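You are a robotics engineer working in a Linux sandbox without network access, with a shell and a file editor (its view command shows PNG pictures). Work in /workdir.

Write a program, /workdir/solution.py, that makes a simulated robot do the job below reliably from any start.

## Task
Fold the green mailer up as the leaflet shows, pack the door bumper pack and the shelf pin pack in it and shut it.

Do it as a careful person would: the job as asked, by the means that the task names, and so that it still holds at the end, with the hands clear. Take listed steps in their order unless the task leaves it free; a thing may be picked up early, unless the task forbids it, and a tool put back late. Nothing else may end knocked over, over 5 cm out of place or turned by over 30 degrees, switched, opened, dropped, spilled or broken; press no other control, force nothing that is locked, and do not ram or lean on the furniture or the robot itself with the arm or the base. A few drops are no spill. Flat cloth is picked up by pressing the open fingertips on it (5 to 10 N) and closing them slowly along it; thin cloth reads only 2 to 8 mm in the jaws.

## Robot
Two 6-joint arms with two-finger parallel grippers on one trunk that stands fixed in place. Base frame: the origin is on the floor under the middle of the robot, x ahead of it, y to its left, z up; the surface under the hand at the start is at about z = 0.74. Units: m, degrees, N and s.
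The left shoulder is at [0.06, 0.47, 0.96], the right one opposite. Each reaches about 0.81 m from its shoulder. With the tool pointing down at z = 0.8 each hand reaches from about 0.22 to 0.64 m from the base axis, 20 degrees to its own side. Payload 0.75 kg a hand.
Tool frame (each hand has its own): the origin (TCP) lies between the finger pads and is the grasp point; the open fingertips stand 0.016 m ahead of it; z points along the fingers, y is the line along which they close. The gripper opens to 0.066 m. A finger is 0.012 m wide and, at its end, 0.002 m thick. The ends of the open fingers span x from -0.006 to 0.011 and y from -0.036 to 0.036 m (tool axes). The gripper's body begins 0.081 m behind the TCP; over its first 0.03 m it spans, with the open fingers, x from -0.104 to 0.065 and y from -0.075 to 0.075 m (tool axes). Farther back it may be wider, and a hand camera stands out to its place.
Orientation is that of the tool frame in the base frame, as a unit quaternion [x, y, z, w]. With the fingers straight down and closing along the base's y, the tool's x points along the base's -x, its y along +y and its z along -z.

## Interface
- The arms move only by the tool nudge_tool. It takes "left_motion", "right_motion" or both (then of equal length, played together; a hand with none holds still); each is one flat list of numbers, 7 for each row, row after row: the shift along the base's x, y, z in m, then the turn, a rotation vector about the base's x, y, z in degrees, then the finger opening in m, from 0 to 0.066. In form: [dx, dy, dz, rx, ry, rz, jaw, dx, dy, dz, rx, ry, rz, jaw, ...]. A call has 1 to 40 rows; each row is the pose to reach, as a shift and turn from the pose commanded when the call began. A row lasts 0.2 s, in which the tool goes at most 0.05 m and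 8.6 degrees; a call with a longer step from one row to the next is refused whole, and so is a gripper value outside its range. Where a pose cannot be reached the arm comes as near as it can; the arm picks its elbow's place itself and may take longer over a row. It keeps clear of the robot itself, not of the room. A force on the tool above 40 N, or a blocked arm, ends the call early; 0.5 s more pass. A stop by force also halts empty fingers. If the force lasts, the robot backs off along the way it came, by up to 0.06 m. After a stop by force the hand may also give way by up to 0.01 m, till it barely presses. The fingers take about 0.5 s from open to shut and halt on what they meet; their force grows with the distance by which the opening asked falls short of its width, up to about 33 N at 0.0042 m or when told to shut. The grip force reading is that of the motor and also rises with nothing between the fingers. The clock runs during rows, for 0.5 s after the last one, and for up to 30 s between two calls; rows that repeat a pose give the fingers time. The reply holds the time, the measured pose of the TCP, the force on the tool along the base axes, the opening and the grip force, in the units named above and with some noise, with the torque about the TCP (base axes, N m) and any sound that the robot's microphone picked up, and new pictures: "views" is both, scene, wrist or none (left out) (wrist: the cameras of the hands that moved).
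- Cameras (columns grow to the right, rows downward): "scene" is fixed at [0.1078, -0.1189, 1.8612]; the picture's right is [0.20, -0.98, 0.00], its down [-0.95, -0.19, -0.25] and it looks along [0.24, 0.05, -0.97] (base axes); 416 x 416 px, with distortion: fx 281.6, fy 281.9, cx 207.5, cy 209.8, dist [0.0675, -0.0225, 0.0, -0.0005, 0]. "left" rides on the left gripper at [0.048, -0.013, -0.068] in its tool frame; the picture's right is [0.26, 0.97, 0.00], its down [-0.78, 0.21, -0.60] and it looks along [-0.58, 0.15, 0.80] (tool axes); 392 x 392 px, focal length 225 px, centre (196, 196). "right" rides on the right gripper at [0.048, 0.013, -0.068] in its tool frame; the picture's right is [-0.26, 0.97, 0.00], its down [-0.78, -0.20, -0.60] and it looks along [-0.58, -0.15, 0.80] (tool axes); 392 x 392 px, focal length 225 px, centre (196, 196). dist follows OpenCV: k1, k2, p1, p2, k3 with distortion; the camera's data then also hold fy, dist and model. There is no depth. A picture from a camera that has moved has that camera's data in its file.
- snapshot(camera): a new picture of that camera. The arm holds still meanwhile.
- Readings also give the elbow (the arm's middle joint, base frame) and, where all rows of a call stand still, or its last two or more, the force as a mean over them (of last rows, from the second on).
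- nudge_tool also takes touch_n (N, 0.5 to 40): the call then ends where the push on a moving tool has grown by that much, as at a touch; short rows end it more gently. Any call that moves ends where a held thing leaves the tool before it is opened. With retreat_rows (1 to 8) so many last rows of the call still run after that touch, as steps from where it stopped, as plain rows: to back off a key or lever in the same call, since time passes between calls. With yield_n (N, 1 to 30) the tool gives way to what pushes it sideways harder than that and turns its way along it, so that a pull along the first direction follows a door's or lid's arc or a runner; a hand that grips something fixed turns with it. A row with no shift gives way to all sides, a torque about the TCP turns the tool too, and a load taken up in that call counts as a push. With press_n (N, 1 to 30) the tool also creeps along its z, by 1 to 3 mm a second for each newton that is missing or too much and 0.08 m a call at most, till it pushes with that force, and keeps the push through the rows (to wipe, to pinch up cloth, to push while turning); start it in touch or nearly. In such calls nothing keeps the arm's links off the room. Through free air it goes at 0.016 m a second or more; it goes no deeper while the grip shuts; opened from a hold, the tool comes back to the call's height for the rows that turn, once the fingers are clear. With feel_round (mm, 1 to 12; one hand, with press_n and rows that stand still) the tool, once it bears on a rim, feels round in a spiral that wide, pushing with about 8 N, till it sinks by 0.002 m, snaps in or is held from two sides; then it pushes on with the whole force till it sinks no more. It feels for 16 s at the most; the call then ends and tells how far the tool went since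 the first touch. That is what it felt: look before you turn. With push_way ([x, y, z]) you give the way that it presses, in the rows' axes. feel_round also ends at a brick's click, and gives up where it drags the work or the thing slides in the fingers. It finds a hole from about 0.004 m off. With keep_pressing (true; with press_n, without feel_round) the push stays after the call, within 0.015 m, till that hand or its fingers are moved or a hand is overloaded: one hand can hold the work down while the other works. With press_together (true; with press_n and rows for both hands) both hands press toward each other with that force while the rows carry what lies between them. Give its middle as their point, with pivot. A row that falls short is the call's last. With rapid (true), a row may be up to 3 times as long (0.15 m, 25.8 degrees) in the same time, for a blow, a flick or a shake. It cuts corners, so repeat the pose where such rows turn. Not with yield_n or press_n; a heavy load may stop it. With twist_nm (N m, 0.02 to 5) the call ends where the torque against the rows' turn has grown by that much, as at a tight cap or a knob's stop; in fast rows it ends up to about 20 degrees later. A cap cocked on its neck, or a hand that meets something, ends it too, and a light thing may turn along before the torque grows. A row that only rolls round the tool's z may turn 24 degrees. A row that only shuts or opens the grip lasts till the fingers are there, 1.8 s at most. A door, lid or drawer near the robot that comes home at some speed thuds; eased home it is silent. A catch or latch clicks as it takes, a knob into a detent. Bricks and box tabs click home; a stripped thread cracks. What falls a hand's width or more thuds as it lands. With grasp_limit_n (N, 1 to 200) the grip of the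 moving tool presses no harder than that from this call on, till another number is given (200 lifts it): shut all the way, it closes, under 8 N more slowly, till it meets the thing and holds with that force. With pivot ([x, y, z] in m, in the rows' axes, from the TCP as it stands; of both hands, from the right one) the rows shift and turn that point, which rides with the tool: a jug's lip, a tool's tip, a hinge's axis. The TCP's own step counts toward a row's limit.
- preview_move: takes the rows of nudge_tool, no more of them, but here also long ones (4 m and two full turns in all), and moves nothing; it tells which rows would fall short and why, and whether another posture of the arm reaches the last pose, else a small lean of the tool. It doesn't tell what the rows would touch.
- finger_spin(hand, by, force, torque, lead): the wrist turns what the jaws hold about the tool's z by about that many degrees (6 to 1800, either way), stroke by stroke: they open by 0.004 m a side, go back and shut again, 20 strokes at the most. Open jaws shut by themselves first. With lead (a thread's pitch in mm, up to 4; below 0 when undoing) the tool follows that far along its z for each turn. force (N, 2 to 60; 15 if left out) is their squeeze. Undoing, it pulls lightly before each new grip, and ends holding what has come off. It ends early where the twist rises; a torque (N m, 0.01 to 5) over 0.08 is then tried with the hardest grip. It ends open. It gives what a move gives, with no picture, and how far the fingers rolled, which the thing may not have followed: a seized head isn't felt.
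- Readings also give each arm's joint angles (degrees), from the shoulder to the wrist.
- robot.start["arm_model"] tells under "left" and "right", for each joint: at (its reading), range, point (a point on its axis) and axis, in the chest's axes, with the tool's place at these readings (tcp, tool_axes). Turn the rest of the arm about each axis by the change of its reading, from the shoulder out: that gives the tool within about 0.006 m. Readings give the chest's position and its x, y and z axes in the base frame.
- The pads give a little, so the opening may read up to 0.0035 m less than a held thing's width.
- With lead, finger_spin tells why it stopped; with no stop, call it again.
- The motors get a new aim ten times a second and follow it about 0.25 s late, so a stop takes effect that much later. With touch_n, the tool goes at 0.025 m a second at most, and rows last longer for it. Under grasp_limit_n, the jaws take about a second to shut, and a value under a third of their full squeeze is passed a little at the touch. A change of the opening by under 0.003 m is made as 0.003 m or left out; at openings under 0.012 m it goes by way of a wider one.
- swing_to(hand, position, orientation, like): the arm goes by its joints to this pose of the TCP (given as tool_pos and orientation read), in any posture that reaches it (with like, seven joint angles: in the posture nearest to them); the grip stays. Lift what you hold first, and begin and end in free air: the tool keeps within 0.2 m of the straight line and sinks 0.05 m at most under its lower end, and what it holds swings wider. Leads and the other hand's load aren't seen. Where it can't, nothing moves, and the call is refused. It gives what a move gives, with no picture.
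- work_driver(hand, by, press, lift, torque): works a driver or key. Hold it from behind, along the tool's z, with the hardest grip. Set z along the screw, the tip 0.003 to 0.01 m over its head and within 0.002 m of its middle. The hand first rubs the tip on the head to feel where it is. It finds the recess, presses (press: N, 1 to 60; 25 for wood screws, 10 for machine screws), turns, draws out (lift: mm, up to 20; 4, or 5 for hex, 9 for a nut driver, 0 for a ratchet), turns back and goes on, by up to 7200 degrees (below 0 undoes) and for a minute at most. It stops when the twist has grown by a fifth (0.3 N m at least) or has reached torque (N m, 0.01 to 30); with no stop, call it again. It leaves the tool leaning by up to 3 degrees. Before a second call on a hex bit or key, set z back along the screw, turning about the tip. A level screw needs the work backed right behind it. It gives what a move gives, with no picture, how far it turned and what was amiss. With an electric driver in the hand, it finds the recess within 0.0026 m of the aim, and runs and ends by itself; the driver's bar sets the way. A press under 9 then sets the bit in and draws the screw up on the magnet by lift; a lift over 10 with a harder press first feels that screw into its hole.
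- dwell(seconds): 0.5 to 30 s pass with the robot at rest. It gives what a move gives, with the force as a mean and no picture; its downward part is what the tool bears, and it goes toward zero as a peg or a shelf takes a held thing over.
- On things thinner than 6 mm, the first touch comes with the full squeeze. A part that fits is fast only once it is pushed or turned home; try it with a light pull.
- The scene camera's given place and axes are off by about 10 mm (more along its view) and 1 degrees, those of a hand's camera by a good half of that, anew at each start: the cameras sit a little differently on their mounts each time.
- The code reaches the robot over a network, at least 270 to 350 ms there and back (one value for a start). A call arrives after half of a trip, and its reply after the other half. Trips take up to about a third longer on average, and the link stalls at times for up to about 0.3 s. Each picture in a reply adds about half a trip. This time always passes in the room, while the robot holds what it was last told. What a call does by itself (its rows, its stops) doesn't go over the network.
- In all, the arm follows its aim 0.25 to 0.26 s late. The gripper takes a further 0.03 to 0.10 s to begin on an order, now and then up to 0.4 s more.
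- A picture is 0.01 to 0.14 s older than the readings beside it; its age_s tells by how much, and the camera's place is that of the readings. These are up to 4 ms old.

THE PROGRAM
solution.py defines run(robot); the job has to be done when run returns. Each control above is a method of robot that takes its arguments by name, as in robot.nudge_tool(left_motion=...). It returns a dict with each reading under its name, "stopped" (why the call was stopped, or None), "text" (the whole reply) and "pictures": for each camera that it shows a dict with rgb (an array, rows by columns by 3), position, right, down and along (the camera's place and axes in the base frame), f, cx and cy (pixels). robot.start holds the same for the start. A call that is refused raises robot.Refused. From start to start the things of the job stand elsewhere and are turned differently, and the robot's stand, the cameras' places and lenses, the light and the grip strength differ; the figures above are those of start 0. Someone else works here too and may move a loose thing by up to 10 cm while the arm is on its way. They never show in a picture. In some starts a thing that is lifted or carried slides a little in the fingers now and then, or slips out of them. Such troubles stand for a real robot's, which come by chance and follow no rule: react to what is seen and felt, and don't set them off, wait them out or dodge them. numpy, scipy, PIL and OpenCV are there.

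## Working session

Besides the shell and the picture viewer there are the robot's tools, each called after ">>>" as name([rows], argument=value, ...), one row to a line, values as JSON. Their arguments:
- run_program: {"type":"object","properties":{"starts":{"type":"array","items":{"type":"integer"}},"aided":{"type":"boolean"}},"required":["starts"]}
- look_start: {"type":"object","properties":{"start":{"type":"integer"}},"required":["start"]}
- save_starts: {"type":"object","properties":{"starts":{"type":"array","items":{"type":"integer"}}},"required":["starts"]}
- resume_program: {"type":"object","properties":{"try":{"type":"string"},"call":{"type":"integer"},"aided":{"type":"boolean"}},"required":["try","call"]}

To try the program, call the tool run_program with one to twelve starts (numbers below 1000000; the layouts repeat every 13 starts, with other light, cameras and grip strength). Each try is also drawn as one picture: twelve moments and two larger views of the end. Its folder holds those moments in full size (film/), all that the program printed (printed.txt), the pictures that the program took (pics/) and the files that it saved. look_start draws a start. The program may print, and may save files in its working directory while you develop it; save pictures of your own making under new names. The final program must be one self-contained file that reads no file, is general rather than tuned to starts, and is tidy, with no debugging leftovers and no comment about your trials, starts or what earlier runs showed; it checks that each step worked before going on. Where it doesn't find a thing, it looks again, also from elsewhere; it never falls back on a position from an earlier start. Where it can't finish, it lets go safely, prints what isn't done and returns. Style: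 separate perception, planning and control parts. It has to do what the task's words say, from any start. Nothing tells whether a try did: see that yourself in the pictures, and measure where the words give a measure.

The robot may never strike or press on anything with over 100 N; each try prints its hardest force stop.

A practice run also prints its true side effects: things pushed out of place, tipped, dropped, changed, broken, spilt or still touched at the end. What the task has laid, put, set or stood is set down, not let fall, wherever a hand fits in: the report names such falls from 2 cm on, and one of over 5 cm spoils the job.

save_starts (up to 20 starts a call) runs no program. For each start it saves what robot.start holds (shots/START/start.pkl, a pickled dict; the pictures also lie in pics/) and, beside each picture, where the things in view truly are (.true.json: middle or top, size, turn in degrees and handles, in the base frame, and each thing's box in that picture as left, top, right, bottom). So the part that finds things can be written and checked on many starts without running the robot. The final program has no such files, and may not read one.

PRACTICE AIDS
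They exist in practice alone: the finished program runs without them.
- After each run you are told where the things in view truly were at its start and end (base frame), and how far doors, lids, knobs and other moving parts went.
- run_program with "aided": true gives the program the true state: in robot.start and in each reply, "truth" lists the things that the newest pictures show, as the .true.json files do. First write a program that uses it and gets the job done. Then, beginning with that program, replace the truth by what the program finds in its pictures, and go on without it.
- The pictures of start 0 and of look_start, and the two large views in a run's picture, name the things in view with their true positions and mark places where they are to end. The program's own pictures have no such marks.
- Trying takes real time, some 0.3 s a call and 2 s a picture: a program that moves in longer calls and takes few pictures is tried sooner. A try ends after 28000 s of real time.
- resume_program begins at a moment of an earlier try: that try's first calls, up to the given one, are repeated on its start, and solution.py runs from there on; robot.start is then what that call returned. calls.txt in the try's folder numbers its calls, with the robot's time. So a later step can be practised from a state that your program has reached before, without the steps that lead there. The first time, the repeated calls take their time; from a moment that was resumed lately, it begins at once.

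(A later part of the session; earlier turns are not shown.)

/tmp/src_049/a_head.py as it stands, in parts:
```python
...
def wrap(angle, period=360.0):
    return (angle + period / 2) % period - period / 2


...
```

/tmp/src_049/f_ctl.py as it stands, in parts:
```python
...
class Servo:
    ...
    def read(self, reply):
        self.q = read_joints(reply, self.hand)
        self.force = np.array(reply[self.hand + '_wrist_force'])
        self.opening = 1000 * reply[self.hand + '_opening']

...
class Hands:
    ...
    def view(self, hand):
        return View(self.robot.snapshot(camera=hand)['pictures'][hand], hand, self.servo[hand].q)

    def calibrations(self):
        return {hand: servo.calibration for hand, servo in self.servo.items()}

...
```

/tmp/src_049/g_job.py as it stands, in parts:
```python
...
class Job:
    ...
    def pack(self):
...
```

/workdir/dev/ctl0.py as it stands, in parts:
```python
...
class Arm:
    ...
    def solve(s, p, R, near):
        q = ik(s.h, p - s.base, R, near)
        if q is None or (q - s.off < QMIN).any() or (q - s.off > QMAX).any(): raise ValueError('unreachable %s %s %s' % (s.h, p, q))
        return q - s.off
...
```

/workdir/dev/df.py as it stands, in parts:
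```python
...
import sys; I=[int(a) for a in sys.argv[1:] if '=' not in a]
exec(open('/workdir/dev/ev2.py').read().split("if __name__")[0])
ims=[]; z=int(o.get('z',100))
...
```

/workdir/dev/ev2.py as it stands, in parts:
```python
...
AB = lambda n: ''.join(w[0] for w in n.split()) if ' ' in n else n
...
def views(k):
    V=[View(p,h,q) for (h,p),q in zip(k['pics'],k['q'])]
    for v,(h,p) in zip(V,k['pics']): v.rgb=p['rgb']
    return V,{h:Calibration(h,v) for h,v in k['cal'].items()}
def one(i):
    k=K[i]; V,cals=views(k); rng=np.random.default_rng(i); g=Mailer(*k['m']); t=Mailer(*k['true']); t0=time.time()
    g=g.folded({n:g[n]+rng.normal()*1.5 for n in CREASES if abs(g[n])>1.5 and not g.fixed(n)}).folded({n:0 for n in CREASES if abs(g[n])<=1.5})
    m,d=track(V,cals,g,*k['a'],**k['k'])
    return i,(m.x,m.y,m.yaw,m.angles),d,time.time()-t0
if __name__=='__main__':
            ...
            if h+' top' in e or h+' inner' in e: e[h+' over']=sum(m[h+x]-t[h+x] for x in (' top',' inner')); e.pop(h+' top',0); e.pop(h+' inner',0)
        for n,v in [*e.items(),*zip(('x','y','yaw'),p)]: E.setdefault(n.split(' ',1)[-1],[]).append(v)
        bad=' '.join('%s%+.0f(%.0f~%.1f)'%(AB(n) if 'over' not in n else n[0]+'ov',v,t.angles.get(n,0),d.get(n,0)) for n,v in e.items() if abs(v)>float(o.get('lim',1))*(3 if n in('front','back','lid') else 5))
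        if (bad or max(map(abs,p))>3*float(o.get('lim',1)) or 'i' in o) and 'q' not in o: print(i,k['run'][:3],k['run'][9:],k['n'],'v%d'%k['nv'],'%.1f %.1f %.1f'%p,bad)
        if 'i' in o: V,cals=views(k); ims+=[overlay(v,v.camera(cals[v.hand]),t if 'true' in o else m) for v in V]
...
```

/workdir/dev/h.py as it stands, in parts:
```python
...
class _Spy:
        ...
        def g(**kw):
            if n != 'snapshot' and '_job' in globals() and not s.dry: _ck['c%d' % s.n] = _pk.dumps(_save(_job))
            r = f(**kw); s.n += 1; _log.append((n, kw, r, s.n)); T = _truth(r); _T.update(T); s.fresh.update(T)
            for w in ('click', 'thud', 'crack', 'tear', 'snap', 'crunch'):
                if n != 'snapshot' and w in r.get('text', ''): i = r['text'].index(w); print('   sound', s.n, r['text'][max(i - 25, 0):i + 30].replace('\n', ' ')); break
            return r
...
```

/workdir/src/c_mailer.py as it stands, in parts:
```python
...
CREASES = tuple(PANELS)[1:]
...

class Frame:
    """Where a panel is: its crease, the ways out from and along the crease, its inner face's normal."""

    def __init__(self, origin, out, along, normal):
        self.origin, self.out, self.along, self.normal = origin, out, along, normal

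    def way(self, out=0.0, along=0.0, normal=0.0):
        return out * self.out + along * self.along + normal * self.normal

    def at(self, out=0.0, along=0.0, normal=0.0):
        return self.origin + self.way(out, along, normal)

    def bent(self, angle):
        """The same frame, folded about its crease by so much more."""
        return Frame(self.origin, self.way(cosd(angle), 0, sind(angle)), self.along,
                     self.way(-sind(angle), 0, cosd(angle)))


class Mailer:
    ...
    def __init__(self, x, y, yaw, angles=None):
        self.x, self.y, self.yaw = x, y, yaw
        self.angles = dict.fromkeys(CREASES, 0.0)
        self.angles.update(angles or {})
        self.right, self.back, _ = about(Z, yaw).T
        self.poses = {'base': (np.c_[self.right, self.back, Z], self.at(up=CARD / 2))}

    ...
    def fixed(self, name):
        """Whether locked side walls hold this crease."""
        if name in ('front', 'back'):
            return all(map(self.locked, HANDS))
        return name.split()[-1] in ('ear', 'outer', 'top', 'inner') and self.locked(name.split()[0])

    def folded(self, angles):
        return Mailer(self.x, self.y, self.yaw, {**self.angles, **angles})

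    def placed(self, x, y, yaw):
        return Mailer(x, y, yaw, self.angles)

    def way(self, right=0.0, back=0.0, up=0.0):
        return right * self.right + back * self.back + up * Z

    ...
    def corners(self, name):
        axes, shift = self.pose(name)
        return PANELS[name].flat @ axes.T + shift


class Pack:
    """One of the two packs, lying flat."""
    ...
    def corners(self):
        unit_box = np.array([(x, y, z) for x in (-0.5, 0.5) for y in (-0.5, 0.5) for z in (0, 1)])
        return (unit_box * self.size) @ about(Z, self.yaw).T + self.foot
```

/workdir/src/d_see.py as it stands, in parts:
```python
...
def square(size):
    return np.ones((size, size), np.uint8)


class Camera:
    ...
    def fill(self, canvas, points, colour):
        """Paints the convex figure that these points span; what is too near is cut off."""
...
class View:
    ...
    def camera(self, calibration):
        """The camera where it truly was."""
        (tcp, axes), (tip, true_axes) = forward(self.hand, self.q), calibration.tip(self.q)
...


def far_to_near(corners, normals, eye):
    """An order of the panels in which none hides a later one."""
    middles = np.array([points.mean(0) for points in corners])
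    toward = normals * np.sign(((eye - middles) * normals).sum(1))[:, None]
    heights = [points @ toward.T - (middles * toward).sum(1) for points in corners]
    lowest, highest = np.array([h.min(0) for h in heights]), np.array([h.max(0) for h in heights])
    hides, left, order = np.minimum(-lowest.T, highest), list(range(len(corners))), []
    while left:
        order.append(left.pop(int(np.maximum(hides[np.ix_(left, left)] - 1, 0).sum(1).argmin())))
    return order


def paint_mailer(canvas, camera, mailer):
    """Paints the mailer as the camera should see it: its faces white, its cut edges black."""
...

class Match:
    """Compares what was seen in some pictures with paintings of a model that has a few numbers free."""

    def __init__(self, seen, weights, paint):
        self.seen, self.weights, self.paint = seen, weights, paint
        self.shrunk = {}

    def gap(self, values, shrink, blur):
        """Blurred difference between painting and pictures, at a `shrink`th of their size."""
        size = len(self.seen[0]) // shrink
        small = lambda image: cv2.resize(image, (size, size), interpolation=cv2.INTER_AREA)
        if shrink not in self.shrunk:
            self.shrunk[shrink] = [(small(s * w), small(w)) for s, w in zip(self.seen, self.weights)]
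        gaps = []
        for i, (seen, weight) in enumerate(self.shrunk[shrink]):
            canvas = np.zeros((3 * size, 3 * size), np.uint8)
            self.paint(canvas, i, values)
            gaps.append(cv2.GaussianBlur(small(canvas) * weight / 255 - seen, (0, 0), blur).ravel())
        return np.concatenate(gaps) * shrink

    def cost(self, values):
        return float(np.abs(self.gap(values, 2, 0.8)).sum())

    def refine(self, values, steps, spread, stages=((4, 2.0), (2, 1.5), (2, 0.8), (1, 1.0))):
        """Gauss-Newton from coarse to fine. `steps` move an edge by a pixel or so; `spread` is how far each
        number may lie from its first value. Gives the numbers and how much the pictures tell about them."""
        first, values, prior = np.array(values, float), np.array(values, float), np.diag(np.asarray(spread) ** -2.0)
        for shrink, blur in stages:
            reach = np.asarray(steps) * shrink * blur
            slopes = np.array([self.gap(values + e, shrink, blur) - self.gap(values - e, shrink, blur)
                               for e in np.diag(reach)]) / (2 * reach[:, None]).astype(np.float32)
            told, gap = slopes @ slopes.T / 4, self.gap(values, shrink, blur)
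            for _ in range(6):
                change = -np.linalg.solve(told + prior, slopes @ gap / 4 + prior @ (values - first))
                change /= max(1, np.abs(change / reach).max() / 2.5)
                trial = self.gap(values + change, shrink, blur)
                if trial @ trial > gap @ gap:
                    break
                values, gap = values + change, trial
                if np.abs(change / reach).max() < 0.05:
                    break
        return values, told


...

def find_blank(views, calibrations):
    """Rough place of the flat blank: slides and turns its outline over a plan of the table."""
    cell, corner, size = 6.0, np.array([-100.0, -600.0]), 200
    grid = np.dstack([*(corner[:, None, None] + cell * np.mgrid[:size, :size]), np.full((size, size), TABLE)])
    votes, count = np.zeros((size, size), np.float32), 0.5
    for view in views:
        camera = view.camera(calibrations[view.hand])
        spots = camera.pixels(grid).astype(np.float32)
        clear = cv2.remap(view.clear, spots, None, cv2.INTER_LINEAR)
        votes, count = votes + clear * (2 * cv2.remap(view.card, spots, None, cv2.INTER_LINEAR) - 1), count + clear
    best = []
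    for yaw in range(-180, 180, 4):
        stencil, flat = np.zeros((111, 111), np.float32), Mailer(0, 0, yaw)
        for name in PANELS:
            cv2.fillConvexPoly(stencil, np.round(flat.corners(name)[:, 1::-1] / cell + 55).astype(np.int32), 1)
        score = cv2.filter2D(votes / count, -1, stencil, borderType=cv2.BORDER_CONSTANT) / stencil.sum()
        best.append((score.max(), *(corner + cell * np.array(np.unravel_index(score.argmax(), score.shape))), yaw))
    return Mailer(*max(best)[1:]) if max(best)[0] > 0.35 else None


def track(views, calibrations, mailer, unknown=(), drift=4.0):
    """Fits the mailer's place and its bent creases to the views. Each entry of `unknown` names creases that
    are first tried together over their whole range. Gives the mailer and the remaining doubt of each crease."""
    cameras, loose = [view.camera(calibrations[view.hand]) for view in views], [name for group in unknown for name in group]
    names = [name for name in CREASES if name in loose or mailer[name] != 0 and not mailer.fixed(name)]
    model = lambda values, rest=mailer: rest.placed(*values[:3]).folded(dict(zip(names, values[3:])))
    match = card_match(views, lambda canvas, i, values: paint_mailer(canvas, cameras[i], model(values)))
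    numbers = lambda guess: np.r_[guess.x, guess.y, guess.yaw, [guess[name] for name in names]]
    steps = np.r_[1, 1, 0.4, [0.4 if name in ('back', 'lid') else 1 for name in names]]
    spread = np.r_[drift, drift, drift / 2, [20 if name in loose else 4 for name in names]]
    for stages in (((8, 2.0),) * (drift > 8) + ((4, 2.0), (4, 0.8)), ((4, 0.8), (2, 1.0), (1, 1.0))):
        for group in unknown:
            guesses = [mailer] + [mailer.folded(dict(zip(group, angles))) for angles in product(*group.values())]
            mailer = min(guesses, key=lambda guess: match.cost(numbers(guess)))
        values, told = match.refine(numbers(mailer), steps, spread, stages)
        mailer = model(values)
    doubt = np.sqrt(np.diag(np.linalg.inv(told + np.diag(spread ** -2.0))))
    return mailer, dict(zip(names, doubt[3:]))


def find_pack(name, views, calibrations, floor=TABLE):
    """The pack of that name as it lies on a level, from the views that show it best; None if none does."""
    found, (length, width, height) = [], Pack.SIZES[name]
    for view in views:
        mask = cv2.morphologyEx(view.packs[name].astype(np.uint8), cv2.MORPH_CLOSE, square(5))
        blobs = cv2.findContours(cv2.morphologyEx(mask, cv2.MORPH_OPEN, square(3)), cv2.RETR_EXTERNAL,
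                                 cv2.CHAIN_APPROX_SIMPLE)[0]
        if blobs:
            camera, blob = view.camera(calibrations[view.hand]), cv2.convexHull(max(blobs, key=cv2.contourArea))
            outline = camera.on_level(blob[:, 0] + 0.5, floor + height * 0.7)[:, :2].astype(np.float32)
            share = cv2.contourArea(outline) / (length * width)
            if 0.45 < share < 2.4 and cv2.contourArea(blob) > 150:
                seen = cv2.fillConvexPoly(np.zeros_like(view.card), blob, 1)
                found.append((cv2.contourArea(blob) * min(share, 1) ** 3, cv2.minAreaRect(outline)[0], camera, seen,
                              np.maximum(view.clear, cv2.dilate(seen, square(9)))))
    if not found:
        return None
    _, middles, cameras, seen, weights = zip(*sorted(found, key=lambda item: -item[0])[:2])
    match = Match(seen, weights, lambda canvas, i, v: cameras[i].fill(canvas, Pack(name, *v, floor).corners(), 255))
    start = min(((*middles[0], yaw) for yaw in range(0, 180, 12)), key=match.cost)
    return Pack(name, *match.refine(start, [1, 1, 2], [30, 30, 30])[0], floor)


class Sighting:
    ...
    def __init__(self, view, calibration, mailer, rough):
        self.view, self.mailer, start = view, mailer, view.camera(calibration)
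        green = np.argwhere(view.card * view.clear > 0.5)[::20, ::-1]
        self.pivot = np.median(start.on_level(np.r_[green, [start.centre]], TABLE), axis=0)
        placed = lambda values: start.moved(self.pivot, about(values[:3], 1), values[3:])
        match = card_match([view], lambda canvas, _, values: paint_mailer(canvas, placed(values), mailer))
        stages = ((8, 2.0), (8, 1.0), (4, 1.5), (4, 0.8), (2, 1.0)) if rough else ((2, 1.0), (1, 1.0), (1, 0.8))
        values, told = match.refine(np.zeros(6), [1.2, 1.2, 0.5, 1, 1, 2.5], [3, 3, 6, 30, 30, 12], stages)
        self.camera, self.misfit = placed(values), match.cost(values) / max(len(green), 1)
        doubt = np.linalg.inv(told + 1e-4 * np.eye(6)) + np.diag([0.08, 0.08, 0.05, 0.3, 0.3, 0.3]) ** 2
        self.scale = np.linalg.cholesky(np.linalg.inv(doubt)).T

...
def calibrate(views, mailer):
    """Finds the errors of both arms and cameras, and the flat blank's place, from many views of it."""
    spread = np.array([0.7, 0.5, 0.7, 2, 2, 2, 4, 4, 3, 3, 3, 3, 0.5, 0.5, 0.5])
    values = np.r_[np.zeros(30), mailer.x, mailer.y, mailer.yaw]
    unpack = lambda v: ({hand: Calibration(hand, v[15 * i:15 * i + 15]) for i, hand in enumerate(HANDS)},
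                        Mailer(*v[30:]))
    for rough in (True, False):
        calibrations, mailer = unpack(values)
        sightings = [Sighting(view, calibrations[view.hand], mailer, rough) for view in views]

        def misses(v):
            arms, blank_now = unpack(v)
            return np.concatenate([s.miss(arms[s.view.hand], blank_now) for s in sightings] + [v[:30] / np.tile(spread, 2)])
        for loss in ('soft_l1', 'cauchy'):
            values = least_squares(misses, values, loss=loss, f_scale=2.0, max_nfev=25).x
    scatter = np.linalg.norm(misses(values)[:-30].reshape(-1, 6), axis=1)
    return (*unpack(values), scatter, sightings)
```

```bash
cd /workdir && python3 - <<'E'
p='src/d_see.py'; s=open(p).read()
old=s[s.index("class Match:"):s.index("def find_blank")]
s=s.replace(old,'''class Match:
    """Compares what was seen in some pictures with paintings of a model."""

    def __init__(self, seen, weights, paint):
        self.seen, self.weights, self.paint = seen, weights, paint
        self.shrunk = {}

    def gap(self, model, shrink, blur):
        """Blurred difference between painting and pictures, at a `shrink`th of their size."""
        size = len(self.seen[0]) // shrink
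        small = lambda image: cv2.resize(image, (size, size), interpolation=cv2.INTER_AREA)
        if shrink not in self.shrunk:
            self.shrunk[shrink] = [(small(s * w), small(w)) for s, w in zip(self.seen, self.weights)]
        gaps = []
        for i, (seen, weight) in enumerate(self.shrunk[shrink]):
            canvas = np.zeros((3 * size, 3 * size), np.uint8)
            self.paint(canvas, i, model)
            gaps.append(cv2.GaussianBlur(small(canvas) * weight / 255 - seen, (0, 0), blur).ravel())
        return np.concatenate(gaps) * shrink

    def cost(self, model, shrink=2):
        """About how many pixels differ."""
        return shrink * float(np.abs(self.gap(model, shrink, 0.8)).sum())

    def refine(self, build, values, steps, spread, stages=((4, 2.0), (2, 1.5), (2, 0.8), (1, 1.0))):
        """Gauss-Newton from coarse to fine, on the numbers from which `build` makes the model. `steps` move an edge
        by a pixel or so; `spread` is how far each number may lie from its first value. Gives the model and how much
        the pictures tell about the numbers."""
        first, values, prior = np.array(values, float), np.array(values, float), np.diag(np.asarray(spread) ** -2.0)
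        for shrink, blur in stages:
            gap_at, reach = lambda v: self.gap(build(v), shrink, blur), np.asarray(steps) * shrink * blur
            slopes = np.array([(gap_at(values + e) - gap_at(values - e)) / np.float32(2 * e.sum()) for e in np.diag(reach)])
            told, gap = slopes @ slopes.T / 4, gap_at(values)
            for _ in range(6):
                change = -np.linalg.solve(told + prior, slopes @ gap / 4 + prior @ (values - first))
                change /= max(1, np.abs(change / reach).max() / 2.5)
                trial = gap_at(values + change)
                if trial @ trial > gap @ gap:
                    break
                values, gap = values + change, trial
                if np.abs(change / reach).max() < 0.05:
                    break
        return build(values), told


def card_match(views, paint):
    return Match([view.card for view in views], [view.clear for view in views], paint)


def mailer_match(views, calibrations):
    cameras = [view.camera(calibrations[view.hand]) for view in views]
    return card_match(views, lambda canvas, i, mailer: paint_mailer(canvas, cameras[i], mailer))


''')
old=s[s.index("def track("):s.index("def find_pack")]
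s=s.replace(old,'''def shapes(part):
    """The ways in which a part of the mailer may stand, each as the angles of its creases."""
    hand, kind = part.split()[0], part.split()[-1]
    if kind == 'side':
        return [side_angles(hand, *pair) for pair in [*product(range(0, 91, 15), range(0, 151, 25)), (90, 180)]]
    spans = {'back': {'back': range(0, 101, 10), 'lid': range(-45, 16, 15)},
             'lid': {'lid': range(-45, 91, 9), 'tuck': range(0, 106, 15)},
             'ear': {part: range(-40, 121, 10)}}.get(kind, {part: range(0, 111, 10)})
    return [dict(zip(spans, angles)) for angles in product(*spans.values())]


def track(views, calibrations, mailer, choices=(), drift=15.0):
    """Fits the mailer's place and its bent creases to the views. Each of the `choices` lists shapes of one part, of
    which the best is taken first. Gives the mailer and the share of the card in view that it does not explain."""
    match, loose = mailer_match(views, calibrations), {name for choice in choices for name in choice[0]}
    for stages in (((8, 2.0), (4, 2.0))[drift < 8:], ((4, 1.5), (4, 0.8)), ((4, 0.8), (2, 1.0), (1, 1.0))):
        for choice in choices:
            mailer = min([mailer] + [mailer.folded(angles) for angles in choice], key=match.cost)
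        names = [name for name in CREASES if (name in loose or mailer[name]) and not mailer.fixed(name)]
        names = names if stages[-1][1] < 2 else []
        mailer, _ = match.refine(
            lambda v, rest=mailer: rest.placed(*v[:3]).folded(dict(zip(names, v[3:]))),
            [*mailer.place, *(mailer[name] for name in names)],
            [1, 1, 0.4, *(0.4 if name in ('back', 'lid') else 1 for name in names)],
            [drift, drift, drift / 2, *(20 if name in loose else 4 for name in names)], stages)
    return mailer, match.cost(mailer) / (1 + sum((view.card * view.clear).sum() for view in views))


def search(views, calibrations, mailer):
    """Rough place of a mailer that has been pushed away."""
    match, shifts = mailer_match(views, calibrations), range(-120, 121, 30)
    return min((mailer.placed(*(mailer.place + change)) for change in product(shifts, shifts, range(-40, 41, 20))),
               key=lambda guess: match.cost(guess, 8))


''')
s=s.replace('''lambda canvas, i, v: cameras[i].fill(canvas, Pack(name, *v, floor).corners(), 255))
    start = min(((*middles[0], yaw) for yaw in range(0, 180, 12)), key=match.cost)
    return Pack(name, *match.refine(start, [1, 1, 2], [30, 30, 30])[0], floor)''','''lambda canvas, i, pack: cameras[i].fill(canvas, pack.corners(), 255))
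    build = lambda values: Pack(name, *values, floor)
    start = min(((*middles[0], yaw) for yaw in range(0, 180, 12)), key=lambda values: match.cost(build(values)))
    return match.refine(build, start, [1, 1, 2], [30, 30, 30])[0]''')
s=s.replace("lambda canvas, _, values: paint_mailer(canvas, placed(values), mailer))","lambda canvas, _, camera: paint_mailer(canvas, camera, mailer))")
s=s.replace('''        values, told = match.refine(np.zeros(6), [1.2, 1.2, 0.5, 1, 1, 2.5], [3, 3, 6, 30, 30, 12], stages)
        self.camera, self.misfit = placed(values), match.cost(values) / max(len(green), 1)
''','''        self.camera, told = match.refine(placed, np.zeros(6), [1.2, 1.2, 0.5, 1, 1, 2.5], [3, 3, 6, 30, 30, 12], stages)
''')
s=s.replace("spread = np.array([0.7, 0.5, 0.7, 2, 2, 2, 4, 4, 3, 3, 3, 3, 0.5, 0.5, 0.5])","spread = np.array([0.7, 0.5, 0.7, 2, 2, 2, 4, 4, 3, 4, 4, 9, 0.5, 0.5, 0.5])")
s=s.replace('''    """Finds the errors of both arms and cameras, and the flat blank's place, from many views of it."""''','''    """Finds the errors of both arms and cameras, and the flat blank's place, from many views of it. Also gives how
    far each view disagrees, in units of its doubt."""''')
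s=s.replace("np.r_[np.zeros(30), mailer.x, mailer.y, mailer.yaw]","np.r_[np.zeros(30), mailer.place]")
s=s.replace('''    scatter = np.linalg.norm(misses(values)[:-30].reshape(-1, 6), axis=1)
    return (*unpack(values), scatter, sightings)
''','''    return (*unpack(values), np.linalg.norm(misses(values)[:-30].reshape(-1, 6), axis=1))
''')
s=s.replace('''def far_to_near(''','''def beside_fingers(views):
    """The part of a camera's picture that the open fingers leave free, from views of many places."""
    fingers = (np.mean([view.clear for view in views], 0) < 0.55).astype(np.uint8)
    return 1 - cv2.morphologyEx(fingers, cv2.MORPH_OPEN, square(9)).astype(np.float32)


def far_to_near(''')
open(p,'w').write(s)
p='src/c_mailer.py'; s=open(p).read()
s=s.replace("self.x, self.y, self.yaw = x, y, yaw\n","self.x, self.y, self.yaw = self.place = np.array([x, y, yaw], float)\n")
s=s.replace('''class Frame:''','''def side_angles(hand, outer, over):
    """The creases of a side whose outer wall is up so far and whose inner wall is turned `over` from it."""
    return {hand + ' outer': outer, hand + ' top': over / 2, hand + ' inner': over / 2}


class Frame:''')
s=s.replace('''    def way(self, right=0.0''','''    def off(self, place):
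        """How far the mailer lies from that place, and how far it is turned from it."""
        return np.hypot(self.x - place[0], self.y - place[1]), abs(wrap(self.yaw - place[2]))

    def way(self, right=0.0''')
open(p,'w').write(s)
p='dev/ev2.py'; s=open(p).read()
s=s.replace("    m,d=track(V,cals,g,*k['a'],**k['k'])\n    return i,(m.x,m.y,m.yaw,m.angles),d,time.time()-t0","""    a=k['a'][0] if k['a'] else (); a=[c if isinstance(c,list) else [dict(zip(c,x)) for x in product(*c.values())] for c in a]
    if 'shift' in o: g=search(V,cals,g.placed(*(g.place+rng.uniform(-1,1,3)*(70,70,25))))
    m,f=track(V,cals,g,a,15 if k['nv']==2 else 3); d={n:0 for n in CREASES if m[n] and not m.fixed(n)}; d['f']=f
    return i,(m.x,m.y,m.yaw,m.angles),d,time.time()-t0""")
s=s.replace("'%s%+.0f(%.0f~%.1f)'%(AB(n) if 'over' not in n else n[0]+'ov',v,t.angles.get(n,0),d.get(n,0))","'%s%+.0f(%.0f)'%(AB(n) if 'over' not in n else n[0]+'ov',v,t.angles.get(n,0))")
s=s.replace("'%.1f %.1f %.1f'%p,bad)","'%.1f %.1f %.1f'%p,'f%.2f'%d['f'],bad)").replace("for n,v in [*e.items(),*zip(('x','y','yaw'),p)]","for n,v in [*e.items(),*zip(('x','y','yaw'),p),('f%',100*d['f'])]")
s=s.replace("    for v,(h,p) in zip(V,k['pics']): v.rgb=p['rgb']\n","    for v,(h,p) in zip(V,k['pics']): v.rgb=p['rgb']; v.clear*=k.get('fingers',{}).get(h,1)\n")
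open(p,'w').write(s)
E
python3 dev/ev2.py "f=k['nv']==2"; python3 dev/ev2.py "f=k['nv']==1" q=1;  python3 dev/ev2.py "f=k['nv']==2 and i%3==0" shift=1
```

```text
9 036 4 281 v2 0.1 0.7 0.0 f0.08 rfe+5(102)
20 038 4 317 v2 0.9 -0.6 0.2 f0.08 rov+32(0)
36 044 4 360 v2 4.8 0.8 -0.2 f0.11 lw+7(-4)
37 044 4 383 v2 4.4 0.3 -0.3 f0.11 
38 044 4 406 v2 5.0 0.6 -0.2 f0.12 
39 044 4 426 v2 4.6 0.5 -0.3 f0.14 
40 044 4 446 v2 5.3 0.5 -0.1 f0.16 
41 046 4 429 v2 4.4 0.3 -0.6 f0.12 
42 046 4 452 v2 4.7 0.6 -0.4 f0.13 lid+4(-41)
43 047 4 492 v2 0.1 0.5 -0.8 f0.24 lid+5(91)
102 048 19 363 v2 1.0 -0.2 -0.2 f0.08 lw+5(-4)
66 1.1s lid +1.5±1.2 max 5 | front ear +0.2±1.5 max 5 | back ear -0.4±0.7 max 2 | wing +0.3±1.7 max 7 | x +0.9±1.5 max 5 | y +0.1±0.4 max 1 | yaw -0.1±0.2 max 1 | f% +7.8±3.8 max 24 | outer -0.3±1.1 max 3 | over +0.8±6.3 max 32 | tuck -0.3±1.1 max 3 | front -0.3±0.3 max 1
43 0.5s front +1.2±4.8 max 14 | back +0.3±3.5 max 9 | lid +0.8±1.7 max 4 | front ear +0.7±3.0 max 11 | back ear +0.0±1.6 max 4 | over +1.4±2.1 max 7 | x -0.0±1.7 max 7 | y +0.4±1.9 max 8 | yaw -0.0±0.4 max 1 | f% +5.6±9.6 max 32 | outer -0.5±1.7 max 4 | wing +0.3±1.4 max 2
9 036 4 281 v2 0.0 0.8 -0.0 f0.08 rfe+5(102)
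36 044 4 360 v2 5.3 0.6 -0.2 f0.11 lw+7(-4)
39 044 4 426 v2 4.4 0.5 -0.3 f0.14 
42 046 4 452 v2 4.9 0.5 -0.4 f0.13 lid+4(-41)
102 048 19 363 v2 1.1 -0.1 -0.2 f0.08 lw+5(-4)
23 3.1s lid +1.3±1.4 max 4 | front ear +0.6±1.8 max 5 | back ear -0.4±0.6 max 1 | wing +0.4±2.3 max 7 | x +0.9±1.7 max 5 | y +0.1±0.4 max 1 | yaw -0.1±0.2 max 0 | f% +7.1±2.9 max 14 | outer -0.3±1.1 max 3 | over -0.4±1.8 max 3 | tuck -0.7±1.3 max 3 | front -0.3±0.2 max 1
```

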